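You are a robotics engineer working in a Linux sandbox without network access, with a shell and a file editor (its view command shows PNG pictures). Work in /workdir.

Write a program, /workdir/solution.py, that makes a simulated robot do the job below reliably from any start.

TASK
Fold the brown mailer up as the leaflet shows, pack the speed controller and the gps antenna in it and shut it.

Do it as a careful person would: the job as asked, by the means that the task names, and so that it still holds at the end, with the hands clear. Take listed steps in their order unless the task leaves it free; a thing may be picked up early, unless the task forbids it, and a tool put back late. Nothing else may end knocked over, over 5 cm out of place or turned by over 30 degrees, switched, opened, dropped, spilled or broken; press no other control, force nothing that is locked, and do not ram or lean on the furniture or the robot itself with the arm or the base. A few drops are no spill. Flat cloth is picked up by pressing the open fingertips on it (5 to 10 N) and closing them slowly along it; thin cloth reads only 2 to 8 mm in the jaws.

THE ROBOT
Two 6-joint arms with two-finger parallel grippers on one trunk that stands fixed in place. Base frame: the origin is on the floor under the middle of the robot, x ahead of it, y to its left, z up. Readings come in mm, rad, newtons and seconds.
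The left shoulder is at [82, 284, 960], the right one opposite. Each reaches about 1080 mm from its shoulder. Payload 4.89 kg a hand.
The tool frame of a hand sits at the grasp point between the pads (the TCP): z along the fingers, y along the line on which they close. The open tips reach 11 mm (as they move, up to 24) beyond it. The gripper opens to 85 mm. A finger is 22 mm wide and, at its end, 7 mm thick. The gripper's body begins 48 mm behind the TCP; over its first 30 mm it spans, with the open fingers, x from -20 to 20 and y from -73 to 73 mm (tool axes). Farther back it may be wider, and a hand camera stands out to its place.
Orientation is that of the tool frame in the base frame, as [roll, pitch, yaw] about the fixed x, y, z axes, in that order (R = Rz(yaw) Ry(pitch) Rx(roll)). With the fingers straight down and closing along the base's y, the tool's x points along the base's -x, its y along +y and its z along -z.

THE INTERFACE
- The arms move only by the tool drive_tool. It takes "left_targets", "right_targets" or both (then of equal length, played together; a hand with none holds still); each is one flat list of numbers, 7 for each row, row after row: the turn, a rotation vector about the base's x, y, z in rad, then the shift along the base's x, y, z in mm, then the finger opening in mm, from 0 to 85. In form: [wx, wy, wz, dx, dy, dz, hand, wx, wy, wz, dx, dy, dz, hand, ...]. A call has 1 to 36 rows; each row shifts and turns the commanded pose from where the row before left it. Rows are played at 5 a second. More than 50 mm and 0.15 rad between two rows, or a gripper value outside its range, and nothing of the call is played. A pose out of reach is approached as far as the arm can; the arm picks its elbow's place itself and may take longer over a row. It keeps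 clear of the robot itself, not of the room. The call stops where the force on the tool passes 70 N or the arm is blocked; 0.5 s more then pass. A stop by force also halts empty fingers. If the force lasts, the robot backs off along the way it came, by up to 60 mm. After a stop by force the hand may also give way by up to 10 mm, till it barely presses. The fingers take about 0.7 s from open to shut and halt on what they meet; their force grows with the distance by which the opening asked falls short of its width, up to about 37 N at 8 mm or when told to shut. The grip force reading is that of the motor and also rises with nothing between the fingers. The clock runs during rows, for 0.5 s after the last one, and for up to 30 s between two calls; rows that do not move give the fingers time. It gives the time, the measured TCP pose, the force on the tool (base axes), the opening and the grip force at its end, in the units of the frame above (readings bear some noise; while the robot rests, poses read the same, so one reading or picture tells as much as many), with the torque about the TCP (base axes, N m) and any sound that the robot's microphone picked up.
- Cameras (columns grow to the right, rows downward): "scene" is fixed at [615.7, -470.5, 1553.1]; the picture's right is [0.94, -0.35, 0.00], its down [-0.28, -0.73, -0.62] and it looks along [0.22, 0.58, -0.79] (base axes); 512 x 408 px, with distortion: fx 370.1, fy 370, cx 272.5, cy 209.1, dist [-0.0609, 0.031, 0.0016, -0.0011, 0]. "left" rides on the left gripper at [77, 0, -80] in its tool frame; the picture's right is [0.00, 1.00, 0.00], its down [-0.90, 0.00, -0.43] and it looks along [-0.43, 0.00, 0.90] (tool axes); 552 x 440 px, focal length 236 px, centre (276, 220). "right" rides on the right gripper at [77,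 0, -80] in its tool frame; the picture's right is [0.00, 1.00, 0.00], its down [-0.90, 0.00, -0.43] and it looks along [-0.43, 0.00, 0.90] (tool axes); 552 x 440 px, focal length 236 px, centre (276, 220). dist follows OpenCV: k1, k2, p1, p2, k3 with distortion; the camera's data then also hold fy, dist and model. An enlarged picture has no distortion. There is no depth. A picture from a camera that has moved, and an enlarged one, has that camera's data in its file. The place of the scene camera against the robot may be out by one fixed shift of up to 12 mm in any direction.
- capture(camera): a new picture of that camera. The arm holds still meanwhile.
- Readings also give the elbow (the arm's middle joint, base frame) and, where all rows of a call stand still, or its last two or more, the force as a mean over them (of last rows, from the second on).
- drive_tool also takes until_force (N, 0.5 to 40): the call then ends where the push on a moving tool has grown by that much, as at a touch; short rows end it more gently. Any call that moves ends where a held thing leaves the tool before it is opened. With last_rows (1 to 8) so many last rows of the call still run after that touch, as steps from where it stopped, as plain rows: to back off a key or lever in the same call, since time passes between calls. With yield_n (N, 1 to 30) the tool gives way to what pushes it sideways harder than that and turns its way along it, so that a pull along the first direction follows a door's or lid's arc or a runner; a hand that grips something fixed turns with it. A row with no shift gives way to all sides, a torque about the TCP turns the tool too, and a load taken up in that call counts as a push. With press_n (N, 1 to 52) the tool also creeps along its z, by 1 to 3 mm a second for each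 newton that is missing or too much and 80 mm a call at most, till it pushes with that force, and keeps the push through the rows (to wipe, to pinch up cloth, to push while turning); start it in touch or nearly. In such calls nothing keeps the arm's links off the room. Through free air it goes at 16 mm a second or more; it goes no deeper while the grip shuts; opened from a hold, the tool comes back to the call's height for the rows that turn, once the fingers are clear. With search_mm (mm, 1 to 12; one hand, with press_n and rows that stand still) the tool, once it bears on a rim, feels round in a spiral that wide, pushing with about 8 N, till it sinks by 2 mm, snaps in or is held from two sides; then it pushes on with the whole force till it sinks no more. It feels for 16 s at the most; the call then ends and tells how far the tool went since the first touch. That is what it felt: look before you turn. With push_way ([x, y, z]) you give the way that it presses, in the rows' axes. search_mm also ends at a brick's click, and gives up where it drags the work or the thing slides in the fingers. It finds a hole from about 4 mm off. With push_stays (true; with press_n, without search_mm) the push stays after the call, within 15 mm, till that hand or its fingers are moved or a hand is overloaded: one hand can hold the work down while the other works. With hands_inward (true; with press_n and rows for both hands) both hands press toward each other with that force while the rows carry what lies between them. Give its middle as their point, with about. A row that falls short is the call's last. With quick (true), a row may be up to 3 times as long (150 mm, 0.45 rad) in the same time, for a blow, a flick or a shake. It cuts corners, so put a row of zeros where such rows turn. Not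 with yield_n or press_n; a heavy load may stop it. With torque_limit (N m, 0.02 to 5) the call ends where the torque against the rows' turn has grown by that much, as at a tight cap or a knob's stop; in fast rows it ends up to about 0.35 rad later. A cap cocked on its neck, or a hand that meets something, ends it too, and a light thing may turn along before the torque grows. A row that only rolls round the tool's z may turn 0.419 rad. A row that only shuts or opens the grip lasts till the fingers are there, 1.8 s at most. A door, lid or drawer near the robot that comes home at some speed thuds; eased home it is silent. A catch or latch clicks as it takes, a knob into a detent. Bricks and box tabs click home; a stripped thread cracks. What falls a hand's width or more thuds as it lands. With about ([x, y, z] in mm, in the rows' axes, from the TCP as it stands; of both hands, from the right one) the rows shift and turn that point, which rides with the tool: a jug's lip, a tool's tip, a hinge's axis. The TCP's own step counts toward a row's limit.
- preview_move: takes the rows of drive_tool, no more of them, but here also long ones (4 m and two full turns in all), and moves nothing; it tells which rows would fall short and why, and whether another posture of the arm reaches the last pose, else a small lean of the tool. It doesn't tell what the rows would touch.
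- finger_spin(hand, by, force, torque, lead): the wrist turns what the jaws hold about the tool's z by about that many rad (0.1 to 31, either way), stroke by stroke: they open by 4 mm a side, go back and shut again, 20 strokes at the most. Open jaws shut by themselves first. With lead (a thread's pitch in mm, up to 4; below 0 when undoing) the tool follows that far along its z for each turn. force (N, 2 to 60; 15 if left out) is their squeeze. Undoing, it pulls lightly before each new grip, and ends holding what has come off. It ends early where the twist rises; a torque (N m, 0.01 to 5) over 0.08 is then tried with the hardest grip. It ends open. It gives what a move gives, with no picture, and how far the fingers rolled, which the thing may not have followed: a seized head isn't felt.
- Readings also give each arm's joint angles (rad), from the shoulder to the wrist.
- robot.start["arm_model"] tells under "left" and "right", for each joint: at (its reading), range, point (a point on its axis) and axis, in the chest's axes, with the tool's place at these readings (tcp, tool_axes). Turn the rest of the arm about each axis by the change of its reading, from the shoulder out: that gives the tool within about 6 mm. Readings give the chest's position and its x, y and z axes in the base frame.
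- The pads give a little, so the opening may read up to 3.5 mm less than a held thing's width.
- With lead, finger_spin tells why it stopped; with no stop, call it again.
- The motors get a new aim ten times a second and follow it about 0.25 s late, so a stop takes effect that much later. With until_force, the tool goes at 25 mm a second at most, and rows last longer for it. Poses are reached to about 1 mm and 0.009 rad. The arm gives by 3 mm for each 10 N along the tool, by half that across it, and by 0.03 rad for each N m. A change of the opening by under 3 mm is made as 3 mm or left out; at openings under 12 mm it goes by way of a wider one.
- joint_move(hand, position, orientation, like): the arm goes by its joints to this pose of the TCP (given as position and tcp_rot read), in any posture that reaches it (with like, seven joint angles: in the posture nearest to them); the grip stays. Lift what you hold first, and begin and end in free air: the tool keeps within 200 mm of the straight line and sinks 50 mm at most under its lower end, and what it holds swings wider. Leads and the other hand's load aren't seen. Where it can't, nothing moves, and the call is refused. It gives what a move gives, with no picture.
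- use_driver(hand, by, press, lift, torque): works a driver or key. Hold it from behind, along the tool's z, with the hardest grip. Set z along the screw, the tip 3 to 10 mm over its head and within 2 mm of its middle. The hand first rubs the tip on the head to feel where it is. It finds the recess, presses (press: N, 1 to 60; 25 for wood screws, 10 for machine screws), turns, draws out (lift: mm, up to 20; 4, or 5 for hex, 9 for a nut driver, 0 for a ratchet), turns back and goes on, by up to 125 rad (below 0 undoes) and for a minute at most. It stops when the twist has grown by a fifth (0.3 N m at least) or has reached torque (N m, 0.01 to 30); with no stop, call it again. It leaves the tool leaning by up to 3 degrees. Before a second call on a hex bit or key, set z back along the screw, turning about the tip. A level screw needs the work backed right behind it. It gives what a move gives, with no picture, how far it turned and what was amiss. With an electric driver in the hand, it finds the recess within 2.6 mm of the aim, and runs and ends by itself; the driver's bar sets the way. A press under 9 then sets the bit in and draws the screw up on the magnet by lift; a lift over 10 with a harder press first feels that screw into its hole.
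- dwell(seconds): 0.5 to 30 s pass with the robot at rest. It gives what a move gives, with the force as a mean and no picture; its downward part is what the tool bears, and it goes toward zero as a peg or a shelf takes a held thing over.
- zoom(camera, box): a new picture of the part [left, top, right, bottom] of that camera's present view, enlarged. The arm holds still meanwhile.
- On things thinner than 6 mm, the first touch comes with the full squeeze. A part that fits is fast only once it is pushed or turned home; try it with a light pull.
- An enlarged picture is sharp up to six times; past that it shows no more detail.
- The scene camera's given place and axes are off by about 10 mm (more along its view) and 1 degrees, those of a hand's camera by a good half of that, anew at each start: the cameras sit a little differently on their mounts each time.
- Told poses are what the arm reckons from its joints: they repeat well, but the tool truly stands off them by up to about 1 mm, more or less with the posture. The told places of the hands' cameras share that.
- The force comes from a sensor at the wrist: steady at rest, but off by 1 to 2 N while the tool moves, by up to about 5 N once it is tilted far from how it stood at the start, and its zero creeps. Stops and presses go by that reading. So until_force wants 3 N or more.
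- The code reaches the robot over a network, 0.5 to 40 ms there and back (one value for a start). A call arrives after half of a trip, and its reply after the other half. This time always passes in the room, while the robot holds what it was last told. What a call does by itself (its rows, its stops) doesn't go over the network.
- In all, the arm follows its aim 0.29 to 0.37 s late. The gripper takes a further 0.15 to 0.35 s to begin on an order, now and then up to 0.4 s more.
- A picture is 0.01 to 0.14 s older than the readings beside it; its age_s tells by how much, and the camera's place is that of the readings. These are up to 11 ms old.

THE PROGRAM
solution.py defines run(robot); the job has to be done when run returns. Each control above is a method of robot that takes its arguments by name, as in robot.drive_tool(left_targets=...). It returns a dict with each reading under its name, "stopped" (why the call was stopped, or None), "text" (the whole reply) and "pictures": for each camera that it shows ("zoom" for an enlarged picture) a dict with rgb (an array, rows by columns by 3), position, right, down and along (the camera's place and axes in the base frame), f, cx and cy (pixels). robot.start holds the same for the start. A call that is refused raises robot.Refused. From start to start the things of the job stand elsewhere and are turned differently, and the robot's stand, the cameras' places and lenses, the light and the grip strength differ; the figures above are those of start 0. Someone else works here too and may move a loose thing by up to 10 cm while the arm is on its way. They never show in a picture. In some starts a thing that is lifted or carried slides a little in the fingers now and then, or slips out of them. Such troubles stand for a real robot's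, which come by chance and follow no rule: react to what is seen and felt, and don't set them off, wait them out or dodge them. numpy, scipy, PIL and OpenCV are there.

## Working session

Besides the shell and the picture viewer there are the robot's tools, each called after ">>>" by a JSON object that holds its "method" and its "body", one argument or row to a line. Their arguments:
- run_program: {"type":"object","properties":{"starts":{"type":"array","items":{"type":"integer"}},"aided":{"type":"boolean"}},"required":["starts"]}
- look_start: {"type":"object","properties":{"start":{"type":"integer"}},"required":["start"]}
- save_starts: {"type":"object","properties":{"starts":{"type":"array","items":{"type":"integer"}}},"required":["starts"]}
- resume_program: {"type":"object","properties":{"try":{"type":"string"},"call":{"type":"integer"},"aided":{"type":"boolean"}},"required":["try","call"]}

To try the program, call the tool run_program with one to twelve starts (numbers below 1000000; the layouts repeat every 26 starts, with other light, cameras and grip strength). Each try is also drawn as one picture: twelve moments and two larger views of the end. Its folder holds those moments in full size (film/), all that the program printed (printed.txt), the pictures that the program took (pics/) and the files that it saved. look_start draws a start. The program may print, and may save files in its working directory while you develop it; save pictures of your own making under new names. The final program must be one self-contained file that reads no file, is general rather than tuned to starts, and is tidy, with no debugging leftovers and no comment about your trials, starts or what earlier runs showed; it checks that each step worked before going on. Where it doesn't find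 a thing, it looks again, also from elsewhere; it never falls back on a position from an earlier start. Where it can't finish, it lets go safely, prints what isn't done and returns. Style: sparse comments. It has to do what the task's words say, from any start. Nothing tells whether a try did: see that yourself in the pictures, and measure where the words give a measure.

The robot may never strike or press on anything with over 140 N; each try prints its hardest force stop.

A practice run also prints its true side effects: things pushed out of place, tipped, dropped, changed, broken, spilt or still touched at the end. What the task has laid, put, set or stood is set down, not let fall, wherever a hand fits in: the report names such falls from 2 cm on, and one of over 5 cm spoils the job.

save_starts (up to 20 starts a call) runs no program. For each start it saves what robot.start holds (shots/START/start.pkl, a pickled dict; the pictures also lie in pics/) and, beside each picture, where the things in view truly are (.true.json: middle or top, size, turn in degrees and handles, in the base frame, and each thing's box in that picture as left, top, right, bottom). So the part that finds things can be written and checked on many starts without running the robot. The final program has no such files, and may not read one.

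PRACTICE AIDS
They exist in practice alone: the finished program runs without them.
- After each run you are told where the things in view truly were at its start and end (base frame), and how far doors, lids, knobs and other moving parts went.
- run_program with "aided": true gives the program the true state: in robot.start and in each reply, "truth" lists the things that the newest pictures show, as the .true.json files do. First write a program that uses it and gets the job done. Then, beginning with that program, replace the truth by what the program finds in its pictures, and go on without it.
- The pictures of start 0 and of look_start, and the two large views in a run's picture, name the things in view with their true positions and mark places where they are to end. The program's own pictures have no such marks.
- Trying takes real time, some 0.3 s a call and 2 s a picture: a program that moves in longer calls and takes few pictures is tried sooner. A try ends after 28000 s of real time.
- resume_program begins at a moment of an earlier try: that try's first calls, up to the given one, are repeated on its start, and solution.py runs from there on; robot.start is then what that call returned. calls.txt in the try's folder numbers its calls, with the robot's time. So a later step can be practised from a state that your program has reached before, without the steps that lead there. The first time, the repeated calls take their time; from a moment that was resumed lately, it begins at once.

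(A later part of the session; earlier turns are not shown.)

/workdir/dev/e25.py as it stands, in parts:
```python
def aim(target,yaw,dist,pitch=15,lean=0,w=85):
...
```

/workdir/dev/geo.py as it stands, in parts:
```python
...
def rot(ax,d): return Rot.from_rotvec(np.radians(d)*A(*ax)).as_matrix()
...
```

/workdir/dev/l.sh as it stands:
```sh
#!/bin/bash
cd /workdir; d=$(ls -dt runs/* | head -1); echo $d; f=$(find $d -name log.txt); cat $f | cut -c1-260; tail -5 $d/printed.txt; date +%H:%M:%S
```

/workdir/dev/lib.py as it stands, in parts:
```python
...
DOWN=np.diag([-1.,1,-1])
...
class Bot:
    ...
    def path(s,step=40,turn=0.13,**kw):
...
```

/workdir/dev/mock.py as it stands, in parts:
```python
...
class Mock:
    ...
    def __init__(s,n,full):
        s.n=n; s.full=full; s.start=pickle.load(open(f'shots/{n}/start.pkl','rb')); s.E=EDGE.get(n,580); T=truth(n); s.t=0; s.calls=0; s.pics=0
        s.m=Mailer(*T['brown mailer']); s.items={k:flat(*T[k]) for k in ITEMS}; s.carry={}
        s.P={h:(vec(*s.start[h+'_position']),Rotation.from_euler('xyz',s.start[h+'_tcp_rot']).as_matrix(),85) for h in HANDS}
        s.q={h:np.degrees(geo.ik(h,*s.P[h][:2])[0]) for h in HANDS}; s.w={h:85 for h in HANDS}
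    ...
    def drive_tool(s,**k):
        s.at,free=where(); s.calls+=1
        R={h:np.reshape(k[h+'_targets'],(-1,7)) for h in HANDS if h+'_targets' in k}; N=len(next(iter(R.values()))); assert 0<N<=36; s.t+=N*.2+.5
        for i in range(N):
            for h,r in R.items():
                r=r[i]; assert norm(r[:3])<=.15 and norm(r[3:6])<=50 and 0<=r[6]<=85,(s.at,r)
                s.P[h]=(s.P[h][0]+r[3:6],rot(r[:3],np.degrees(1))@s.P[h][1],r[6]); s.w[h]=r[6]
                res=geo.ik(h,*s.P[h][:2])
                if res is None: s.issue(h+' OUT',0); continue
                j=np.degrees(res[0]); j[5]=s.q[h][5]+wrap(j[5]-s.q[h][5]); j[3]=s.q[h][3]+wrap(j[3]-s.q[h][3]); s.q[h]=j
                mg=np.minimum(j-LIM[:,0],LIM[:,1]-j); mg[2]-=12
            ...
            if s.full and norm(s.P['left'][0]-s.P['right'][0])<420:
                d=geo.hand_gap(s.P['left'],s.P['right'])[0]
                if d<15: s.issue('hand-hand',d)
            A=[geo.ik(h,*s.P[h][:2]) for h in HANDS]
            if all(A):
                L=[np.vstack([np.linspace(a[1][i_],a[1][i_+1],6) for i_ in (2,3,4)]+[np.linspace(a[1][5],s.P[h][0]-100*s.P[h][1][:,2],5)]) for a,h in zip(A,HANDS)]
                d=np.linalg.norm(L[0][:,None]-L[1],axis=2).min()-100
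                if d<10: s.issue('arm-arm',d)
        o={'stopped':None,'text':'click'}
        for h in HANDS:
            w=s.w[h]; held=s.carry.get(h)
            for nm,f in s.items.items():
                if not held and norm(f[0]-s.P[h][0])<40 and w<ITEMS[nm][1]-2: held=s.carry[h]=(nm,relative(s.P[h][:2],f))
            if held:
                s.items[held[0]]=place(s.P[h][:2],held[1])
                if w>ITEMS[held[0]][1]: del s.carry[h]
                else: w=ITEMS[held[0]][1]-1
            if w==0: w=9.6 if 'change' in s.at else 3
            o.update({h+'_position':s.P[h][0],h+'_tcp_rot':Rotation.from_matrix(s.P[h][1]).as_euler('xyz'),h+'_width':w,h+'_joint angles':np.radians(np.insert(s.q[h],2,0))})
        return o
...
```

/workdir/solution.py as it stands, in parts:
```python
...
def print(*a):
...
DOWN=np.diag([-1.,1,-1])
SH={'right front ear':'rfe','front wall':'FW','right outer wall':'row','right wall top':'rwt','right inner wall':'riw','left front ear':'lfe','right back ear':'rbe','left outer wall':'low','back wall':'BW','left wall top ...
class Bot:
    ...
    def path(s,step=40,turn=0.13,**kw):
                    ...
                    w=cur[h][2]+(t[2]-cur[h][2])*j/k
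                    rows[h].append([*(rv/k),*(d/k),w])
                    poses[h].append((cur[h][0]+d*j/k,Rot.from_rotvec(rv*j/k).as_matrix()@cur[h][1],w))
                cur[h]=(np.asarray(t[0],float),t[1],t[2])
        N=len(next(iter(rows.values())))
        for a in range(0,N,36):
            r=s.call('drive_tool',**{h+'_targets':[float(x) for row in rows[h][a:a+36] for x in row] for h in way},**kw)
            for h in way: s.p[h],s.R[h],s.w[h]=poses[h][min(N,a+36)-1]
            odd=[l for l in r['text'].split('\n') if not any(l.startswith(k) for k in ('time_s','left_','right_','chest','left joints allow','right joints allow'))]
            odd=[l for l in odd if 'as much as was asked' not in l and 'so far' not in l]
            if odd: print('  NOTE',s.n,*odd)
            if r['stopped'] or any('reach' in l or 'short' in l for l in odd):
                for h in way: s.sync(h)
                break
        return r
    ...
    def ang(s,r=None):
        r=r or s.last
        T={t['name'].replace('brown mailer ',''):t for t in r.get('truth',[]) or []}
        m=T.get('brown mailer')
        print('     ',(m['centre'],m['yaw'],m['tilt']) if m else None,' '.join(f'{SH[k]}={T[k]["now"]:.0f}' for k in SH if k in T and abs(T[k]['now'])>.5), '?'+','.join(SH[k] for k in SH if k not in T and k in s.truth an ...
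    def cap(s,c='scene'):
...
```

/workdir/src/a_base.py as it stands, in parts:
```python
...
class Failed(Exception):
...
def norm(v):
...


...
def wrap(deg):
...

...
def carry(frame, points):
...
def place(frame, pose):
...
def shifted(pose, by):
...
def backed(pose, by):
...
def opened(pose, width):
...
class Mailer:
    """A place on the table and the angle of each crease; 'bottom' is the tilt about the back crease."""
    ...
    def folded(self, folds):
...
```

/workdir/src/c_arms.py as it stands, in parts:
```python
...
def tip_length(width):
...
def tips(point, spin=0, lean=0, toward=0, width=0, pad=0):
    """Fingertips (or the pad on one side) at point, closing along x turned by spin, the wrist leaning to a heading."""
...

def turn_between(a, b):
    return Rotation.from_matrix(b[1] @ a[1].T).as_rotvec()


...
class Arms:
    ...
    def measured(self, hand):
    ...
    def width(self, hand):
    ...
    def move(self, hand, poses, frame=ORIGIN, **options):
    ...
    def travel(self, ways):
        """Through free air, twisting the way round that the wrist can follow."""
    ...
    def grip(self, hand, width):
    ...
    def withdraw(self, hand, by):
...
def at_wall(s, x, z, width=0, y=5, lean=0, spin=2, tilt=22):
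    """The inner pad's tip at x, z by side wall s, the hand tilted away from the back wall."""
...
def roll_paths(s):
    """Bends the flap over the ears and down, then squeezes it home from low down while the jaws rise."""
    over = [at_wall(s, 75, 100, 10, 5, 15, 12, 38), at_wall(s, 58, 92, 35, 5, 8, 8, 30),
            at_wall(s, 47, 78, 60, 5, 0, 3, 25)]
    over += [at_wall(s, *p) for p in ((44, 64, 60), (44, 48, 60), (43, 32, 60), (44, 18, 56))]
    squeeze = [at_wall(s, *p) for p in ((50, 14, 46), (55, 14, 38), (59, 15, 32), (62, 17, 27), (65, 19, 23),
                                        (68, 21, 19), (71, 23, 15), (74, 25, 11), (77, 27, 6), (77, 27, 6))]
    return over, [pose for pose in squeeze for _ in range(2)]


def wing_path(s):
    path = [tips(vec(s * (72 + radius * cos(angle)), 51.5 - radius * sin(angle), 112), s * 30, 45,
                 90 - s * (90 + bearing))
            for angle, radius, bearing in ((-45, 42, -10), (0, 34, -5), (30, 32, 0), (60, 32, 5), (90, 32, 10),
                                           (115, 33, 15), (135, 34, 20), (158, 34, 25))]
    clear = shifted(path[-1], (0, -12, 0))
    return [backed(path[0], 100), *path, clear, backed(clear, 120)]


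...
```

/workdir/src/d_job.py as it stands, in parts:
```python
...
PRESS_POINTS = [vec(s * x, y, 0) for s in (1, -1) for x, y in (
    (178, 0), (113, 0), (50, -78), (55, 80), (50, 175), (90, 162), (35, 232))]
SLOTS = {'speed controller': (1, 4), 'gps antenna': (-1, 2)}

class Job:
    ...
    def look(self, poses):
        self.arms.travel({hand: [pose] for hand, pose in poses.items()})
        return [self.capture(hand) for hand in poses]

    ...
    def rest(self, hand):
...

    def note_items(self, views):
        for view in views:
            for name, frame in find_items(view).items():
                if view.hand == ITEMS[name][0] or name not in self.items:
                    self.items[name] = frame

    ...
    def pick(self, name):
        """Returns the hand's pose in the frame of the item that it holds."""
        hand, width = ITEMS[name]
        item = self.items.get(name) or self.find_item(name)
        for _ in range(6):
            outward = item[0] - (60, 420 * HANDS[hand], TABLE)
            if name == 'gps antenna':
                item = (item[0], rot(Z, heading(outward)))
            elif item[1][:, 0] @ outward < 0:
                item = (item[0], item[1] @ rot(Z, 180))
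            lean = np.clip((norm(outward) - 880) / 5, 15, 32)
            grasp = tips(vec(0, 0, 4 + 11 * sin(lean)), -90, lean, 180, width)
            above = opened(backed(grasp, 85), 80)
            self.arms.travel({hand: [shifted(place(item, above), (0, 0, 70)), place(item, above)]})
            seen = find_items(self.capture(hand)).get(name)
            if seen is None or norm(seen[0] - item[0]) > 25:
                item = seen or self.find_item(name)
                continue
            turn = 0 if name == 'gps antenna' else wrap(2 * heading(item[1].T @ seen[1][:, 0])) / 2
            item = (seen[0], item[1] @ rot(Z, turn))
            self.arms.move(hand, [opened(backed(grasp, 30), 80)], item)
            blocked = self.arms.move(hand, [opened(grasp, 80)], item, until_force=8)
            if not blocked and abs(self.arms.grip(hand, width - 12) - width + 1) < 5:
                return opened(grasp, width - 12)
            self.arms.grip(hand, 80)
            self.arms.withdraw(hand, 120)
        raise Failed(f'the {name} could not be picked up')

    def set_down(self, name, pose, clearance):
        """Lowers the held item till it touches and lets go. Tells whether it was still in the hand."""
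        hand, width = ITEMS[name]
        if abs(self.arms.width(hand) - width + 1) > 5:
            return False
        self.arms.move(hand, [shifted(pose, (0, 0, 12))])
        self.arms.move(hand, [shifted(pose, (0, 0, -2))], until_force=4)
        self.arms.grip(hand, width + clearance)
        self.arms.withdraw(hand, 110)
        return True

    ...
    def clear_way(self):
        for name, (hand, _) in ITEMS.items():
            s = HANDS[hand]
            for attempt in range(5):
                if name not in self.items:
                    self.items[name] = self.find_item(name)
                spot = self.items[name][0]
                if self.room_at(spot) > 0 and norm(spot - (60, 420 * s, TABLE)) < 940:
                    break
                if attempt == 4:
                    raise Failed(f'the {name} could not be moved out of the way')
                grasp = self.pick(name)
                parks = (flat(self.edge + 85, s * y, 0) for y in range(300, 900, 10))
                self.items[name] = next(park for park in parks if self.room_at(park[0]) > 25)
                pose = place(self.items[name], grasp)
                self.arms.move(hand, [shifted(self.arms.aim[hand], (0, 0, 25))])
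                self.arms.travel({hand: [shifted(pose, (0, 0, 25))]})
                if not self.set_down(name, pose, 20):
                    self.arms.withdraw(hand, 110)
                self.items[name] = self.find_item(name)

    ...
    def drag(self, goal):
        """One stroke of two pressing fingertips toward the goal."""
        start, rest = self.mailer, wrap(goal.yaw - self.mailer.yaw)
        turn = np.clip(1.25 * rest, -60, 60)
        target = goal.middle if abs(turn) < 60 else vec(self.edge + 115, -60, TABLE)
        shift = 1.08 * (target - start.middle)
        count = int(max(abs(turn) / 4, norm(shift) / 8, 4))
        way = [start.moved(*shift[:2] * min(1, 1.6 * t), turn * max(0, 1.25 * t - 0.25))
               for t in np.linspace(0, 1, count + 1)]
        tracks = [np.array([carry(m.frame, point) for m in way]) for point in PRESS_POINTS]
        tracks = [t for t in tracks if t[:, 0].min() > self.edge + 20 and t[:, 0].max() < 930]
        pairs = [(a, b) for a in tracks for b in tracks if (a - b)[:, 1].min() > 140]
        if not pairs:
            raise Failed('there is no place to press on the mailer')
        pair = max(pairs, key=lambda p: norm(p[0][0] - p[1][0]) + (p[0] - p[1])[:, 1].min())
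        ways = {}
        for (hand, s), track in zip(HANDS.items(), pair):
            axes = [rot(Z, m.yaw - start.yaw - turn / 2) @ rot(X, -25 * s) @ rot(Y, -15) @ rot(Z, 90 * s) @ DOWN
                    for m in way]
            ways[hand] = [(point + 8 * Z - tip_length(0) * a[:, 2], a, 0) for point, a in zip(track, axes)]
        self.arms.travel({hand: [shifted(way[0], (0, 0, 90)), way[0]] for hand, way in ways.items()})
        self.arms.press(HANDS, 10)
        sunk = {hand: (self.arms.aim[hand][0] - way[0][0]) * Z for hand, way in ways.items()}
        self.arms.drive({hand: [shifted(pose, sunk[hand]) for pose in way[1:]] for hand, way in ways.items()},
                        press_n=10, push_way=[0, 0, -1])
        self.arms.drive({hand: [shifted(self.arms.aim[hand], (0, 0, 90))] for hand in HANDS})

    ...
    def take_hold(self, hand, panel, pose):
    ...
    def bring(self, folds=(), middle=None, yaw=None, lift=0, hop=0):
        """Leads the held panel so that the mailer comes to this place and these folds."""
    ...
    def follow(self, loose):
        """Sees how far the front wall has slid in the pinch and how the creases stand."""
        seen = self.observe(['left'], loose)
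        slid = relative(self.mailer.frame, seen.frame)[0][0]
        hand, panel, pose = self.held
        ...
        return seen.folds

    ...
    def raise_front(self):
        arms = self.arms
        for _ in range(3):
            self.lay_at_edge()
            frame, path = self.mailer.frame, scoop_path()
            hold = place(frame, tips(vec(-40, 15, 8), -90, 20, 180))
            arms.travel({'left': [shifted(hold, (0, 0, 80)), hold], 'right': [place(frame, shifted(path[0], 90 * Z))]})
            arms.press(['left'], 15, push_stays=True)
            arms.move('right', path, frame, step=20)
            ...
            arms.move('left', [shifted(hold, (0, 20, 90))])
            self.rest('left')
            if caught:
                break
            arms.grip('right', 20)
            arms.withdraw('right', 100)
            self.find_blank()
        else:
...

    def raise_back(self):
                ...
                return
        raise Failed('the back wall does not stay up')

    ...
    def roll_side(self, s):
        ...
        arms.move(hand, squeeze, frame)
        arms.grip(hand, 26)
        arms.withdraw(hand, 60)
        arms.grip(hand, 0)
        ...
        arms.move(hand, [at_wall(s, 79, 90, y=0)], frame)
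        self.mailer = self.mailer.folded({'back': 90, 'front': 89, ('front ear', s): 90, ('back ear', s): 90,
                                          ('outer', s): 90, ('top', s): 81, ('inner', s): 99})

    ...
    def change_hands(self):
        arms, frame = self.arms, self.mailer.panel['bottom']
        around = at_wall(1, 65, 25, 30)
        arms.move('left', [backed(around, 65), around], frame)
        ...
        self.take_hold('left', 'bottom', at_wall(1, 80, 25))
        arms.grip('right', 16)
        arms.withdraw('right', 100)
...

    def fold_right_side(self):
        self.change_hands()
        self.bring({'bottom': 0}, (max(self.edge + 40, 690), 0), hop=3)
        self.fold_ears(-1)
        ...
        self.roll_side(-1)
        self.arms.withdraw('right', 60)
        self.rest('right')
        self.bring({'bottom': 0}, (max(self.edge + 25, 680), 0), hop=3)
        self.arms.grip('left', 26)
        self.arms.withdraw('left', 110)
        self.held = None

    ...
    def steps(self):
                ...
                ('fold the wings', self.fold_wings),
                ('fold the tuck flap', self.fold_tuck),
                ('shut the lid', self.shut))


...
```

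```bash
cd /workdir && python3 - <<'E'
s=open('src/c_arms.py').read()
s=s.replace('''def turn_between(a, b):''','''def from_shoulder(hand, point):
    return (point - (60, 420 * HANDS[hand], 0)) * (1, 1, 0)


def in_reach(hand, pose):
    fingers = pose[1][:, 2]
    wrist = pose[0] - 242 * fingers
    out = from_shoulder(hand, wrist)
    pitch = np.degrees(np.arctan2(-fingers @ out / norm(out), -fingers[2]))
    return np.hypot(np.sqrt(out @ out - 134 ** 2) - 100 * cos(pitch), wrist[2] - 960 + 100 * sin(pitch)) < 800


def drawn_in(hand, pose):
    while not in_reach(hand, pose):
        pose = shifted(pose, -0.01 * from_shoulder(hand, pose[0]))
    return pose


def turn_between(a, b):''')
open('src/c_arms.py','w').write(s)
s=open('src/d_job.py').read()
s=s.replace("self.arms.travel({hand: [pose] for hand, pose in poses.items()})","self.arms.travel({hand: [drawn_in(hand, pose)] for hand, pose in poses.items()})")
s=s.replace("outward = item[0] - (60, 420 * HANDS[hand], TABLE)","outward = from_shoulder(hand, item[0])")
s=s.replace("norm(spot - (60, 420 * s, TABLE)) < 940","norm(from_shoulder(hand, spot)) < 900")
s=s.replace("(norm(outward) - 880) / 5, 15, 32)","(norm(outward) - 860) / 5, 9, 32)")
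a=s.index("        tracks = [np.array("); b=s.index("        self.arms.travel({hand: [shifted(way[0], (0, 0, 90))")
s=s[:a]+'''        options = {}
        for hand, s in HANDS.items():
            axes = [rot(Z, m.yaw - start.yaw - turn / 2) @ rot(X, -25 * s) @ rot(Y, -15) @ rot(Z, 90 * s) @ DOWN
                    for m in way]
            options[hand] = []
            for point in PRESS_POINTS:
                track = np.array([carry(m.frame, point) for m in way])
                poses = [(p + 8 * Z - tip_length(0) * a[:, 2], a, 0) for p, a in zip(track, axes)]
                if track[:, 0].min() > self.edge + 20 and all(in_reach(hand, shifted(p, 90 * Z)) for p in poses):
                    options[hand].append((track, poses))
        pairs = [(norm(a[0] - b[0]) + (a - b)[:, 1].min(), dict(left=left, right=right))
                 for a, left in options['left'] for b, right in options['right'] if (a - b)[:, 1].min() > 140]
        if not pairs:
            raise Failed('there is no place to press on the mailer')
        ways = max(pairs, key=lambda pair: pair[0])[1]
'''+s[b:]
s=s.replace('''            arms.travel({'left': [shifted(hold, (0, 0, 80)), hold], 'right': [place(frame, shifted(path[0], 90 * Z))]})
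''','''            self.rest('left')
            arms.travel({'right': [place(frame, shifted(path[0], 60 * Z))]})
            arms.travel({'left': [shifted(hold, (0, 0, 80)), hold]})
''').replace("tips(vec(-40, 15, 8), -90, 20, 180)","tips(vec(-40, 20, 8), -90, 25, 170)")
s=s.replace("arms.withdraw('right', 100)\n        self.rest('right')","arms.withdraw('right', 60)\n        self.rest('right')")
s=s.replace('''        self.bring({'bottom': 0}, (max(self.edge + 25, 680), 0), hop=3)
        self.arms.grip('left', 26)
        self.arms.withdraw('left', 110)
''','''        self.bring({'bottom': 0}, (max(self.edge + 10, 660), 0), hop=3)
        self.arms.grip('left', 26)
        self.arms.move('left', [at_wall(1, 67, 90, 26), at_wall(1, 150, 150, 26)], self.mailer.frame)
''')
s=s.replace("SLOTS = {'speed controller': (1, 4), 'gps antenna': (-1, 2)}","SLOTS = {'speed controller': (1, -1), 'gps antenna': (-1, -6)}")
s=s.replace('''        self.arms.withdraw(hand, 110)
        return True''','''        self.arms.move(hand, [backed(self.arms.aim[hand], 25), shifted(backed(self.arms.aim[hand], 25), 65 * Z)])
        return True''')
open('src/d_job.py','w').write(s)
E
time python3 dev/mock.py q; time python3 dev/mock.py f 0 24
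```

```text
time 318 calls 151 pics 30
time 339 calls 156 pics 32
pick:698 left hand-table n= 2 min 1 @ 0
set_down:710 left hand-table n= 1 min 1 @ 0
pick:698 right hand-table n= 2 min 0 @ 0
set_down:710 right hand-table n= 2 min 0 @ 0
drag:768 left hand-table n= 2 min 2 @ 0
drag:768 right hand-table n= 2 min 2 @ 0
drag:769 left hand-table n= 2 min 2 @ 0
drag:769 right hand-table n= 2 min 2 @ 0
drag:771 left hand-table n= 2 min 2 @ 0
drag:771 right hand-table n= 2 min 2 @ 0
find_blank:642 hand-hand n= 1 min 15 @ 0
raise_front:827 left hand-table n= 2 min 3 @ 0
raise_front:827 left travel-mailer n= 2 min 2 @ 0
raise_front:828 left hand-table n= 2 min 3 @ 0
change_hands:920 right travel-mailer n= 2 min 4 @ 0
pack:949 left travel-mailer n= 2 min 9 @ 0
pack:949 right travel-mailer n= 2 min 13 @ 24
drag:768 right leaflet n= 1 min -44 @ 24
drag:769 right leaflet n= 1 min -44 @ 24
drag:771 right leaflet n= 1 min -38 @ 24
fold_ears:875 left leaflet n= 1 min -30 @ 24
fold_ears:876 left leaflet n= 1 min -36 @ 24
fold_ears:876 right leaflet n= 1 min -4 @ 24
real	0m37.404s
user	0m37.484s
sys	0m0.104s

real	0m32.854s
user	0m33.010s
sys	0m0.044s
```

```bash
cd /workdir && python3 - <<'E'
s=open('src/d_job.py').read()
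s=s.replace("p + 8 * Z - tip_length(0)","p + 13 * Z - tip_length(0)").replace("tips(vec(-40, 20, 8), -90, 25, 170)","tips(vec(-40, 20, 12), -90, 25, 170)")
s=s.replace("4 + 11 * sin(lean)","5 + 11 * sin(lean)")
s=s.replace("if track[:, 0].min() > self.edge + 20 and all(in_reach(hand, shifted(p, 90 * Z)) for p in poses):","""inside = np.abs(track[:, 0] - self.edge - 150).max() < 130
                if inside and all(in_reach(hand, shifted(pose, 90 * Z)) for pose in poses):""")
s=s.replace("(max(self.edge + 40, 690), 0)","(max(self.edge + 40, 660), 0)")
open('src/d_job.py','w').write(s)
E
cat > dev/hook.py <<'E'


# ======== dev hook
import inspect, pickle, base64
np.set_printoptions(precision=1, suppress=True, linewidth=200)
_LOG = open('log.txt', 'w')
def log(*a):
    _LOG.write(' '.join(str(x) for x in a) + '\n'); _LOG.flush()
SH={'right front ear':'rfe','front wall':'FW','right outer wall':'row','right wall top':'rwt','right inner wall':'riw','left front ear':'lfe','right back ear':'rbe','left outer wall':'low','back wall':'BW','left wall top':'lwt','left inner wall':'liw','left back ear':'lbe','left lid wing':'lw','lid':'LID','right lid wing':'rw','tuck flap':'TF'}
def _where():
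    o=[(f.function,f.lineno) for f in inspect.stack(0)[2:14] if hasattr(Job,f.function) and f.function not in ('look','capture')]
    return '<'.join(f'{f}:{l}' for f,l in o[:2])
class Spy:
    def __init__(s,r): s.r=r; s.start=r.start; s.Refused=r.Refused; s.n=0; s.T={}; s.shown={}; s.t=0
    def truth(s,r):
        T={t['name'].replace('brown mailer ',''):t for t in r.get('truth') or []}; s.T.update(T); o=''
        m=T.get('brown mailer')
        if m:
            now=(*m['centre'],m['yaw'],m['tilt'])
            if now!=s.shown.get('m'): o+='M(%.0f %.0f %.0f y%.0f t%.0f)'%now; s.shown['m']=now
        for k in SH:
            if k in T and abs(T[k]['now']-s.shown.get(k,0))>1.5: o+=f' {SH[k]}={T[k]["now"]:.0f}'; s.shown[k]=T[k]['now']
        for k in ITEMS:
            if k in T and norm(vec(*T[k]['centre'])-s.shown.get(k,0))>2: o+=f' {k[:3]}{[round(x) for x in T[k]["centre"]]}'; s.shown[k]=vec(*T[k]['centre'])
        return o
    def drive_tool(s,**k):
        r=s.r.drive_tool(**k); s.n+=1; s.t=r['time_s']
        odd=[l[:150] for l in r['text'].split('\n') if not any(l.startswith(x) for x in ('time_s','left_','right_','chest','left joints allow','right joints allow','hardest press','stops so far'))]
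        odd=['TOUCH' if 'as much as was asked' in l else l for l in odd]
        o=''.join(f' {h[0]}F={np.round(r[h+"_wrist_force"]).astype(int)} w={r[h+"_width"]}' for h in HANDS if h+'_targets' in k)
        log(f'[{s.n}] {s.t:.0f}s',_where(),o,s.truth(r),*(['!!']+odd if odd else []))
        return r
    def __getattr__(s,name):
        def f(**k):
            r=getattr(s.r,name)(**k); s.n+=1; o=s.truth(r)
            if o: log(f'[{s.n}] {name}',o)
            return r
        return f
def show(m): return '%.1f %.1f y%.1f '%(m.x,m.y,wrap(m.yaw))
_refine=refine
def refine(views,mailer,loose=(),mounts=()):
    m,a=_refine(views,mailer,loose,mounts); t=SPY.T.get('brown mailer'); c=carry(m.panel['bottom'],(0,0,1.5))
    log(f'   SEE[{SPY.n}]',_where(),len(views),show(m),f'a={a:.2f}',{k:round(m.folds[k]) for k in loose} or '','err',np.r_[c[:2]-t['centre'][:2],wrap(m.yaw-t['yaw'])] if t else '',dict(mounts) or '')
    return m,a
_items=find_items
def find_items(view,*a):
    f=_items(view,*a)
    if f and _where().split(':')[0] not in ('note_items',): log(f'   ITEM[{SPY.n}]',{k[:3]:v[0][:2]-(SPY.T[k]['centre'][:2] if k in SPY.T else 0) for k,v in f.items()})
    return f
_steps=Job.steps
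def steps(job):
    out=[]
    def wrapped(i,name,step):
        def f():
            st={k:v for k,v in vars(job).items() if k!='arms'}; m=st['mailer']; st['mailer']=m and (m.x,m.y,m.yaw,m.folds); st['aim']=job.arms.aim
            pickle.dump((SPY.n,st),open(f'state{i}.pkl','wb')); log(f'== step {i} {name} after call {SPY.n} edge {job.edge}')
            try: step()
            except Failed as e: log('FAILED',e); raise
        return f
    if RESUME:
        st=pickle.loads(base64.b64decode(RESUME))[1]; job.arms.aim=st.pop('aim'); st['mailer']=st['mailer'] and Mailer(*st['mailer']); vars(job).update(st)
    return [(name,wrapped(i,name,step)) for i,(name,step) in enumerate(_steps(job))][FIRST:LAST]
Job.steps=steps
_run=run
def run(robot):
    global SPY
    SPY=Spy(robot); _run(SPY); log('END',SPY.n,SPY.t)
E
cat > dev/build.py <<'E'
"build.py final | dev [last] | resume RUN first [last]"
import sys,glob,pickle,base64,os,ast
os.chdir('/workdir'); a=sys.argv[1:]
s=''.join(open(f).read() for f in sorted(glob.glob('src/*.py')))
if a[0]!='final':
    R,first,last=None,0,99
    if a[0]=='resume':
        first=int(a[2]); f=glob.glob(f'runs/{a[1]}*/**/state{first}.pkl',recursive=True)[0]; b=open(f,'rb').read(); R=base64.b64encode(b); print(f,'call',pickle.loads(b)[0]); a=a[2:]
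    if len(a)>1: last=int(a[1])
    s+=open('dev/hook.py').read()+f'RESUME,FIRST,LAST={R!r},{first},{last}\n'
ast.parse(s); open('solution.py','w').write(s)
E
python3 dev/mock.py q && python3 dev/build.py dev
```

```text
3 FAILED fold the front wall there is no place to press on the mailer
7 FAILED fold the front wall there is no place to press on the mailer
13 FAILED fold the front wall there is no place to press on the mailer
14 FAILED fold the front wall there is no place to press on the mailer
time 318 calls 151 pics 30
```

>>> {"method": "run_program", "body": {
  "starts": [21],
  "aided": true
}}

```text
start 21: the program ran to its end; ended at 239 s after 117 calls; force stops 0; side effects: none; picture: runs/035_start21/film.png
truly, at the start (base frame, mm): brown mailer middle [763.0, -111.0, 741.0], turned -99.0 degrees; speed controller middle [878.0, 175.0, 748.0], turned -142.0 degrees; brown mailer inside top [767.0, -112.0, 743.0], turned -99.0 degrees; gps antenna middle [714.0, -391.0, 748.0], turned 34.0 degrees
truly, at the end (base frame, mm): brown mailer middle [733.0, -46.0, 793.0], turned 79.0 degrees; speed controller middle [715.0, 340.0, 748.0], turned -180.0 degrees; brown mailer inside top [732.0, -46.0, 789.0], turned 79.0 degrees; gps antenna middle [717.0, -420.0, 748.0], turned 42.0 degrees; brown mailer left front ear middle [688.0, -141.0, 850.0], turned to 0.0 degrees (shut 90.0, open 0.0); brown mailer front wall middle [707.0, -41.0, 850.0], turned to 81.2 degrees (shut 90.0, open 0.0); brown mailer left lid wing middle [606.0, -116.0, 742.0], turned to 0.2 degrees (shut 90.0, open 0.0); brown mailer left outer wall middle [711.0, -157.0, 793.0], turned to -0.6 degrees (shut 90.0, open 0.0); brown mailer right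 lid wing middle [643.0, 68.0, 742.0], turned to 0.6 degrees (shut 90.0, open 0.0); brown mailer right wall top middle [690.0, 45.0, 795.0], turned to 70.0 degrees (shut 90.0, open 0.0); brown mailer tuck flap middle [551.0, -9.0, 743.0], turned to -0.0 degrees (shut 90.0, open 0.0); brown mailer left wall top middle [705.0, -189.0, 793.0], turned to -0.1 degrees (shut 90.0, open 0.0); brown mailer left back ear middle [684.0, -140.0, 742.0], turned to 0.2 degrees (shut 90.0, open 0.0); brown mailer lid middle [625.0, -24.0, 742.0], turned to 0.6 degrees (shut 90.0, open 0.0); brown mailer right front ear middle [720.0, 39.0, 827.0], turned to 89.5 degrees (shut 90.0, open 0.0); brown mailer right inner wall middle [716.0, 35.0, 794.0], turned to 107.4 degrees (shut 90.0, open 0.0)
truly, parts that move: brown mailer right inner wall turns from 90 (shut) to 0 (open) degrees: -0 at the start, -0 to 111 on the way, 107.4 at the end; brown mailer right wall top turns from 90 (shut) to 0 (open) degrees: -0 at the start, -0.1 to 99 on the way, 70 at the end; brown mailer right outer wall turns from 90 (shut) to 0 (open) degrees: -0 at the start, -1.9 to 90.2 on the way, 89.8 at the end; brown mailer right back ear turns from 90 (shut) to 0 (open) degrees: 0 at the start, 0 to 89.7 on the way, 89.5 at the end; brown mailer right front ear turns from 90 (shut) to 0 (open) degrees: -0 at the start, -0 to 89.7 on the way, 89.5 at the end; brown mailer right lid wing turns from 90 (shut) to 0 (open) degrees: 0 at the start, 0 to 0.7 on the way, 0.6 at the end; brown mailer back wall turns from 90 (shut) to 0 (open) degrees: -0 at the start, -0.1 to 122 on the way, 88.5 at the end; brown mailer front wall turns from 90 (shut) to 0 (open) degrees: 0 at the start, 0 to 117.9 on the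 way, 81.2 at the end
Stopped: a side wall does not lock. Not done: fold the first side, fold the second side, pack the items, fold the wings, fold the tuck flap, shut the lid
```

```bash
cd /workdir && cut -c1-200 runs/035_start21/log.txt
```

```text
== step 0 find the mailer after call 0 edge None
[1] 4s survey:622  lF=[-1  1  0] w=85.3 rF=[0 0 0] w=85.3 M(763 -111 741 y-99 t0) spe[878, 175, 748] gps[714, -391, 748]
   SEE[3] survey:623 2 753.4 -117.3 y-98.9  a=0.50  err [-9.6 -6.3  0.1] 
[4] 6s survey:627  rF=[0 1 0] w=85.3 
[5] 11s survey:630  lF=[0 1 0] w=85.3 
[7] 14s survey:630  lF=[0 1 1] w=85.3 
[9] 17s survey:630  lF=[0 1 0] w=85.3 
[11] 22s survey:631  lF=[0 0 0] w=85.3 
[12] 27s survey:630  rF=[0 0 0] w=85.3 
[14] 30s survey:630  rF=[0 1 0] w=85.3 
[16] 33s survey:630  rF=[ 0  1 -1] w=85.3 
[18] 36s survey:631  rF=[0 0 0] w=85.3 
   SEE[18] survey:633 8 763.4 -111.9 y-99.0  a=0.84  err [ 0.4 -0.9  0. ] {'left': array([ 2.8, -5.6,  1.2,  0.3, -0.4,  0.1]), 'right': array([-9. ,  1.9, -0.8, -0.1, -0.1,  0. ])}
   SEE[18] survey:633 8 763.4 -111.9 y-99.0  a=0.85  err [ 0.4 -0.9  0. ] {'left': array([ 2.8, -5.6,  1.2,  0.3, -0.4,  0.1]), 'right': array([-9. ,  1.9, -0.8, -0.1, -0.1,  0. ])}
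== step 1 fold the front wall after call 18 edge 630.8228106543534
[19] 43s pick:689<clear_way:732  lF=[-1  0  1] w=79.3 
   ITEM[20] {'spe': array([ 0.3, -0.3])}
[21] 44s pick:696<clear_way:732  lF=[-1  0  0] w=79.3 
[22] 46s pick:697<clear_way:732  lF=[0 0 1] w=79.3 
[23] 47s pick:698<clear_way:732  lF=[0 1 1] w=38.0 
[24] 48s clear_way:736<lay_at_edge:779  lF=[0 0 0] w=38.0  spe[878, 175, 773]
[25] 50s clear_way:737<lay_at_edge:779  lF=[ 0  1 -1] w=38.0  spe[714, 340, 772]
[26] 51s set_down:709<clear_way:738  lF=[0 1 0] w=38.0  spe[715, 340, 759]
[27] 52s set_down:710<clear_way:738  lF=[0 0 0] w=38.0  spe[715, 340, 748] !! TOUCH
[28] 54s set_down:711<clear_way:738  lF=[0 1 0] w=58.0 
[29] 55s set_down:712<clear_way:738  lF=[0 0 0] w=58.0 
[30] 58s find_item:671<clear_way:740  lF=[0 1 0] w=85.3 
   ITEM[31] {'spe': array([0.3, 0.2])}
[32] 62s pick:689<clear_way:732  rF=[0 0 0] w=79.3 
   ITEM[33] {'gps': array([-0.5, -0.9])}
[34] 63s pick:696<clear_way:732  rF=[0 0 0] w=79.3  gps[773, -414, 748]
[35] 64s pick:697<clear_way:732  rF=[0 0 0] w=79.3  gps[802, -424, 748]
[36] 66s pick:698<clear_way:732  rF=[0 0 0] w=40.0 
[37] 67s pick:700<clear_way:732  rF=[0 0 0] w=80.1 
[38] 69s pick:701<clear_way:732  rF=[ 0  1 -1] w=80.1 
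[39] 70s pick:689<clear_way:732  rF=[1 0 0] w=80.1 
   ITEM[40] {'gps': array([-2. , -0.3])}
[41] 72s pick:689<clear_way:732  rF=[ 0  0 -1] w=80.1 
   ITEM[42] {'gps': array([-1. , -0.3])}
[43] 73s pick:696<clear_way:732  rF=[0 0 0] w=80.1 
[44] 75s pick:697<clear_way:732  rF=[0 0 0] w=80.1 
[45] 76s pick:698<clear_way:732  rF=[0 0 0] w=52.0 
[46] 77s clear_way:736<lay_at_edge:779  rF=[ 0  0 -2] w=52.0  gps[802, -425, 773]
[47] 78s clear_way:737<lay_at_edge:779  rF=[ 0  1 -1] w=52.0  gps[717, -420, 773]
[48] 79s set_down:709<clear_way:738  rF=[0 0 0] w=52.0  gps[717, -419, 760]
[49] 80s set_down:710<clear_way:738  rF=[0 1 0] w=52.0  gps[717, -419, 748] !! TOUCH
[50] 82s set_down:711<clear_way:738  rF=[0 0 0] w=72.3 
[51] 83s set_down:712<clear_way:738  rF=[ 0  0 -1] w=72.3 
[52] 86s find_item:671<clear_way:740  rF=[0 1 0] w=82.7 
   ITEM[53] {'gps': array([-0.1,  0.2])}
[54] 92s drag:769<lay_at_edge:784  lF=[ 0  2 -1] w=0.0 rF=[0 0 2] w=0.0 
[55] 95s drag:770<lay_at_edge:784  lF=[-3  2 10] w=0.0 rF=[-2  2 11] w=0.0 M(763 -111 742 y-99 t0)
[56] 97s drag:772<lay_at_edge:784  lF=[ 5  5 12] w=0.0 rF=[-3  0 12] w=0.0 M(708 -101 742 y-91 t0)
[57] 98s drag:774<lay_at_edge:784  lF=[ 0  2 -1] w=0.0 rF=[0 0 1] w=0.0 M(707 -101 742 y-91 t0)
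[58] 104s find_blank:642<lay_at_edge:785  lF=[ 0  1 -1] w=85.3 rF=[ 0 -1 -2] w=85.3 
   SEE[60] find_blank:646<lay_at_edge:785 2 708.2 -101.3 y-90.7  a=0.87  err [ 1.2 -0.3  0.3] 
[61] 111s drag:769<lay_at_edge:784  lF=[-1  2 -1] w=0.0 rF=[0 1 2] w=0.0 
[62] 113s drag:770<lay_at_edge:784  lF=[ 0  0 10] w=0.0 rF=[-1  1 10] w=0.0 
[63] 114s drag:772<lay_at_edge:784  lF=[4 3 9] w=0.0 rF=[ 2  0 10] w=0.0 M(694 -99 742 y-90 t0)
[64] 115s drag:774<lay_at_edge:784  lF=[-1  2 -2] w=0.0 rF=[0 0 1] w=0.0 M(693 -99 742 y-90 t0)
[65] 121s find_blank:642<lay_at_edge:785  lF=[ 0  1 -1] w=85.3 rF=[ 0 -1 -2] w=85.3 
   SEE[67] find_blank:646<lay_at_edge:785 2 694.0 -99.7 y-90.3  a=0.87  err [ 1.  -0.7 -0.3] 
[68] 124s rest:608<raise_front:826  lF=[0 0 0] w=85.3 
[69] 130s raise_front:827  rF=[-2  2 -2] w=29.1 
[70] 133s raise_front:828  lF=[-1  1 -2] w=0.0 
[71] 135s raise_front:829  lF=[-6  3 15] w=0.0 M(693 -99 741 y-90 t0)
[72] 139s raise_front:830  rF=[-4  3 -4] w=6.0 M(696 -99 741 y-90 t0) FW=32
[73] 140s raise_front:831  rF=[ 1  2 -2] w=3.1  FW=34
[74] 142s raise_front:832  lF=[ 0  1 -2] w=0.0 M(696 -99 741 y-91 t0)
[75] 144s rest:608<raise_front:833  lF=[0 1 0] w=85.3 
[76] 147s bring:806<raise_front:843  rF=[ 0 -1  2] w=3.1 M(693 -99 741 y-90 t0) FW=90
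[77] 152s bring:806<raise_front:844  rF=[-3  0  8] w=3.1 M(767 -95 741 y45 t0)
[78] 154s bring:806<raise_front:845  rF=[ 0 -3  8] w=3.1 M(796 -20 742 y90 t0)
[79] 156s observe:656<follow:810  lF=[-1  1 -2] w=85.3 
   SEE[80] observe:659<follow:810 1 795.4 -20.7 y89.9  a=0.88 {'front': 89} err [-0.6 -0.7 -0.1] 
== step 2 fold the back wall after call 80 edge 630.8228106543534
[81] 160s raise_back:853  lF=[0 3 0] w=0.0 M(796 -19 742 y90 t0)
[82] 162s raise_back:854  lF=[0 3 1] w=0.0 
[83] 164s raise_back:855  lF=[ 0  4 16] w=0.0 M(796 -19 741 y90 t0)
[84] 168s bring:806<raise_back:856  rF=[ 3 -2  8] w=3.1 M(742 -20 793 y89 t90) FW=0 BW=90
[85] 170s bring:806<raise_back:857  rF=[-4  2 12] w=3.1 M(715 -20 785 y89 t122) BW=122
[86] 172s bring:806<raise_back:858  rF=[ 2 -3  7] w=3.1 M(758 -20 791 y89 t73) FW=17 row=-2 BW=72
[87] 174s raise_back:859  lF=[0 3 0] w=0.0 M(752 -19 790 y90 t67) FW=23 BW=67
[88] 178s bring:806<raise_back:861  rF=[-1  0 10] w=2.9 M(796 -20 741 y90 t0) FW=90 row=0 BW=51
[89] 180s bring:806<raise_back:862  rF=[ 0 -1  6] w=2.9 M(799 -20 741 y90 t0) FW=118
[90] 182s bring:806<raise_back:863  rF=[ 1 -2  8] w=2.9 M(797 -19 741 y90 t0) FW=85
[91] 186s observe:656<follow:810  lF=[-1  1 -2] w=85.3 
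   SEE[92] observe:659<follow:810 1 797.0 -20.1 y89.7  a=0.83 {'front': 85, 'back': 53, 'lid': -1} err [ 0.  -1.1 -0.3] 
== step 3 fold the first side after call 92 edge 630.8228106543534
[93] 189s fold_ears:876<fold_left_side:906  lF=[-1  1 -3] w=0.0 
[94] 193s fold_ears:877<fold_left_side:906  lF=[ 0  2 -2] w=0.0 M(797 -20 742 y90 t0) rfe=85
[95] 194s fold_ears:876<fold_left_side:906  lF=[-1  2 -3] w=0.0 
[96] 198s fold_ears:877<fold_left_side:906  lF=[-1  2 -3] w=0.0 M(797 -21 741 y91 t0) rbe=79 BW=48
[97] 201s rest:608<fold_left_side:907  lF=[0 0 0] w=85.3 M(797 -20 741 y90 t0)
[98] 206s bring:806<fold_left_side:908  rF=[-2  3  4] w=2.9 M(754 -20 793 y90 t84) FW=87 BW=84
[99] 207s bring:806<fold_left_side:909  rF=[-1  3 10] w=3.1 M(754 -20 793 y90 t83)
[100] 209s roll_side:884<fold_left_side:910  lF=[-1  1  0] w=0.0 
[101] 213s roll_side:885<fold_left_side:910  lF=[0 3 0] w=0.0 M(753 -20 793 y90 t83) rfe=89 row=85 rwt=5 riw=4 rbe=89
[102] 214s bring:806<roll_side:887  rF=[-1  4  8] w=3.1 M(750 -20 793 y90 t87) FW=90 BW=87
[103] 218s roll_side:889<fold_left_side:910  lF=[-1  3  2] w=56.7  row=90 rwt=99 riw=42
[104] 222s roll_side:890<fold_left_side:910  lF=[6 4 3] w=9.9 M(746 -18 793 y92 t86) rwt=69 riw=111
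[105] 224s roll_side:891<fold_left_side:910  lF=[1 3 2] w=25.5 M(747 -19 793 y92 t86) riw=109
[106] 226s roll_side:892<fold_left_side:910  lF=[0 3 2] w=25.5 M(747 -19 793 y91 t86)
[107] 227s roll_side:893<fold_left_side:910  lF=[0 3 2] w=0.0 
[108] 228s roll_side:895<fold_left_side:910  lF=[0 3 3] w=0.0 
[109] 229s roll_side:896<fold_left_side:910  lF=[1 3 2] w=0.0 M(750 -20 793 y89 t86) !! TOUCH
[110] 230s roll_side:895<fold_left_side:910  lF=[0 3 3] w=0.0 
[111] 231s roll_side:896<fold_left_side:910  lF=[-3  3  2] w=0.0 M(754 -22 794 y87 t88)
[112] 232s roll_side:895<fold_left_side:910  lF=[1 3 2] w=0.0 M(753 -21 793 y88 t88)
[113] 233s roll_side:896<fold_left_side:910  lF=[-3  4  2] w=0.0 M(755 -21 793 y88 t89)
FAILED a side wall does not lock
[114] 234s let_go:1005  lF=[0 3 2] w=14.0 M(753 -21 793 y88 t89) FW=89
[115] 236s let_go:1006  lF=[0 3 3] w=14.0 
[116] 238s let_go:1005  rF=[0 3 1] w=17.2  FW=81
[117] 239s let_go:1006  rF=[-1  4  0] w=16.9 M(733 -46 793 y79 t88)
END 117 238.8
```

```bash
cd /workdir && python3 - <<'E'
s=open('dev/build.py').read()
s=s.replace("    if a[0]=='resume':","    X=''\n    if a[0]=='exp': X=open(a.pop()).read(); a[0]='resume'\n    if a[0]=='resume':").replace("{first},{last}\\n'","{first},{last}\\n'+X")
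open('dev/build.py','w').write(s)
s=open('dev/hook.py').read()
s=s.replace("    return [(name,wrapped(i,name,step))","    if 'experiment' in globals():\n        for h in HANDS: job.arms.aim[h]=opened(job.arms.measured(h),0 if job.arms.reading[h+'_finger_force']>15 else min(85,job.arms.width(h)))\n        return [('exp',wrapped(99,'exp',lambda:experiment(job)))]\n    return [(name,wrapped(i,name,step))")
s=s.replace("if hasattr(Job,f.function) and","if (hasattr(Job,f.function) or f.function=='experiment') and")
open('dev/hook.py','w').write(s)
E
cat > dev/x1.py <<'E'
def experiment(job):
    arms=job.arms; s=1; hand='left'
    job.mailer=job.mailer.folded({'bottom': 89, 'back': 89, 'front': 88}); frame=job.mailer.panel['bottom']
    def st(): log('     ',{SH[k]:SPY.T[k]['now'] for k in ('right outer wall','right wall top','right inner wall')})
    sq=[at_wall(s,*p) for p in ((50, 14, 46), (55, 14, 38), (59, 15, 32), (62, 17, 27), (65, 19, 23),(68, 22, 19),(71,25,14))]
    arms.move(hand,[p for p in sq for _ in (0,1)],frame); st()
    arms.move(hand,[at_wall(s,74.5,27,10.5)]*3,frame); st()
    for z in (24,21,18):
        arms.move(hand,[at_wall(s,74.5,z,10.5)],frame); st()
    arms.move(hand,[at_wall(s,76.5,17,7)]*3,frame); st()
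    arms.grip(hand,26); st()
E
python3 dev/build.py exp 035 3 dev/x1.py
```

```text
runs/035_start21/state3.pkl call 92
```

>>> {"method": "resume_program", "body": {
  "try": "035_start21",
  "call": 103,
  "aided": true
}}

```text
start 21: the program ran to its end; ended at 229 s after 7 calls; force stops 0; side effects: rp mailer front is still touched; picture: runs/036_start21/film.png
truly, at the start (base frame, mm): brown mailer middle [763.0, -111.0, 741.0], turned -99.0 degrees; speed controller middle [878.0, 175.0, 748.0], turned -142.0 degrees; brown mailer inside top [767.0, -112.0, 743.0], turned -99.0 degrees; gps antenna middle [714.0, -391.0, 748.0], turned 34.0 degrees
truly, at the end (base frame, mm): brown mailer middle [748.0, -18.0, 793.0], turned 92.0 degrees; speed controller middle [715.0, 340.0, 748.0], turned -180.0 degrees; brown mailer inside top [746.0, -18.0, 789.0], turned 92.0 degrees; gps antenna middle [717.0, -420.0, 748.0], turned 42.0 degrees; brown mailer right inner wall middle [714.0, 57.0, 794.0], turned to 98.1 degrees (shut 90.0, open 0.0); brown mailer right outer wall middle [715.0, 64.0, 794.0], turned to 89.6 degrees (shut 90.0, open 0.0); brown mailer left front ear middle [726.0, -122.0, 846.0], turned to 0.0 degrees (shut 90.0, open 0.0); brown mailer front wall middle [721.0, -19.0, 846.0], turned to 89.5 degrees (shut 90.0, open 0.0); brown mailer left outer wall middle [752.0, -131.0, 793.0], turned to 0.2 degrees (shut 90.0, open 0.0); brown mailer right lid wing middle [634.0, 71.0, 742.0], turned to 0.6 degrees (shut 90.0, open 0.0); brown mailer back wall middle [717.0, -19.0, 742.0], turned to 88.0 degrees (shut 90.0, open 0.0); brown mailer left wall top middle [753.0, -164.0, 793.0], turned to -0.1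 degrees (shut 90.0, open 0.0); brown mailer left back ear middle [722.0, -122.0, 742.0], turned to 0.1 degrees (shut 90.0, open 0.0); brown mailer lid middle [637.0, -22.0, 742.0], turned to 0.3 degrees (shut 90.0, open 0.0); brown mailer left lid wing middle [641.0, -116.0, 742.0], turned to 0.2 degrees (shut 90.0, open 0.0); brown mailer left inner wall middle [754.0, -196.0, 793.0], turned to 0.1 degrees (shut 90.0, open 0.0)
truly, parts that move: brown mailer right inner wall turns from 90 (shut) to 0 (open) degrees: -0 at the start, -0 to 100.4 on the way, 98.1 at the end; brown mailer right wall top turns from 90 (shut) to 0 (open) degrees: -0 at the start, -0.1 to 99 on the way, 81.1 at the end; brown mailer right outer wall turns from 90 (shut) to 0 (open) degrees: -0 at the start, -1.9 to 90.2 on the way, 89.6 at the end; brown mailer right back ear turns from 90 (shut) to 0 (open) degrees: 0 at the start, 0 to 89.7 on the way, 89.4 at the end; brown mailer right front ear turns from 90 (shut) to 0 (open) degrees: -0 at the start, -0 to 89.7 on the way, 89.4 at the end; brown mailer right lid wing turns from 90 (shut) to 0 (open) degrees: 0 at the start, 0 to 0.7 on the way, 0.6 at the end; brown mailer back wall turns from 90 (shut) to 0 (open) degrees: -0 at the start, -0.1 to 122 on the way, 88 at the end; brown mailer front wall turns from 90 (shut) to 0 (open) degrees: 0 at the start, 0 to 117.9 on the way, 89.5 at the end
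The mailer is packed and shut.
```

```bash
cd /workdir && dev/l.sh
```

```text
runs/036_start21
== step 99 exp after call 0 edge 630.8228106543534
[1] 221s experiment:1107  lF=[4 3 2] w=16.1 M(747 -18 793 y92 t87) rfe=89 FW=91 row=89 rwt=74 riw=98 rbe=89 BW=87 spe[715, 340, 748] gps[717, -420, 748]
      {'row': 89.3, 'rwt': 74.4, 'riw': 97.7}
[2] 223s experiment:1108  lF=[1 3 2] w=11.2 M(747 -19 793 y92 t86) rwt=79 riw=100 !! stopped in row 3 (left hand): the held thing left the tool; the commanded pose is now the measured one
      {'row': 89.6, 'rwt': 78.8, 'riw': 100.4}
[3] 224s experiment:1110  lF=[0 4 2] w=11.2 M(747 -19 793 y92 t87)
      {'row': 89.6, 'rwt': 79.8, 'riw': 99.4}
[4] 225s experiment:1110  lF=[-1  5  3] w=11.2 M(748 -19 793 y92 t87)
      {'row': 89.6, 'rwt': 80.3, 'riw': 98.9}
[5] 226s experiment:1110  lF=[-1  4  3] w=11.2 M(748 -19 793 y92 t88) rwt=80 riw=99 !! heard: click
      {'row': 89.6, 'rwt': 80.5, 'riw': 98.7}
[6] 227s experiment:1111  lF=[-1  5  3] w=9.9 M(749 -19 793 y92 t88)
      {'row': 89.7, 'rwt': 81.1, 'riw': 99.3}
[7] 228s experiment:1112  lF=[1 3 2] w=26.0 M(748 -18 793 y92 t88)
      {'row': 89.6, 'rwt': 81.1, 'riw': 98.1}
END 7 228.5
The mailer is packed and shut.
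17:11:03
```

```bash
cd /workdir && python3 - <<'E'
s=open('src/c_arms.py').read()
a=s.index("    squeeze = [at_wall"); b=s.index("def wing_path")
s=s[:a]+'''    squeeze = [at_wall(s, *p) for p in ((50, 14, 46), (55, 14, 38), (59, 15, 32), (62, 17, 27), (65, 19, 23),
                                        (68, 22, 19), (71, 25, 14))]
    return over, [pose for pose in squeeze for _ in range(2)]


'''+s[b:]
s=s.replace("then squeezes it home from low down while the jaws rise","then swings it upright from low down while the jaws rise")
open('src/c_arms.py','w').write(s)
s=open('src/d_job.py').read()
a=s.index("        arms.grip(hand, 26)\n        arms.withdraw(hand, 60)"); b=s.index("        self.mailer = self.mailer.folded({'back': 90, 'front': 89")
s=s[:a]+'''        for gap in (10.5, 10, 11, 9.5):
            # With the jaws barely shut, the pad's friction draws the tab down into its slot.
            arms.move(hand, [at_wall(s, 85 - gap, 27, gap)] * 4, frame)
            arms.move(hand, [at_wall(s, 85 - gap, 17, gap)], frame, step=1.5)
            arms.grip(hand, 6)
            if arms.clicks > clicks:
                break
            arms.grip(hand, 18)
            arms.move(hand, [at_wall(s, 70, 27, 18)], frame)
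        else:
            raise Failed('a side wall does not lock')
'''+s[b:]
a=s.index("        arms, frame = self.arms, self.mailer.panel['bottom']\n        around"); b=s.index("        arms.grip('right', 16)")
s=s[:a]+'''        arms = self.arms
        if not 7 < arms.grip('left', 0) < 14:
            raise Failed('the finished side wall could not be gripped')
        self.take_hold('left', 'bottom', at_wall(1, 80, 18))
'''+s[b:]
s=s.replace('''        self.arms.withdraw('right', 60)
        self.rest('right')
        self.bring({'bottom': 0}, (max''','''        self.arms.grip('right', 24)
        self.arms.withdraw('right', 80)
        self.rest('right')
        self.bring({'bottom': 0}, (max''')
s=s.replace("[at_wall(1, 67, 90, 26), at_wall(1, 150, 150, 26)]","[at_wall(1, 67, 85, 26, -12), at_wall(1, 150, 150, 26)]")
s=s.replace("inside = np.abs(track[:, 0] - self.edge - 150).max() < 130","inside = np.abs(track[:, 0] - self.edge - 160).max() < 140")
s=s.replace("(178, 0), (113, 0), (50, -78), (55, 80), (50, 175), (90, 162), (35, 232))]","(178, 0), (113, 0), (50, 0), (50, -78), (100, -75), (55, 80), (100, 75), (50, 175), (90, 162), (35, 232))]")
open('src/d_job.py','w').write(s)
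E
sed -i "s/if w==0: w=9.6 if 'change' in s.at else 3/if w==0: w=9.6 if 'change' in s.at else 3/; s/o={'stopped':None,'text':'click'}/o={'stopped':None,'text':'click'}/" dev/mock.py; python3 dev/mock.py q; python3 dev/build.py resume 035 3
```

```text
time 314 calls 145 pics 30
runs/035_start21/state3.pkl call 92
```

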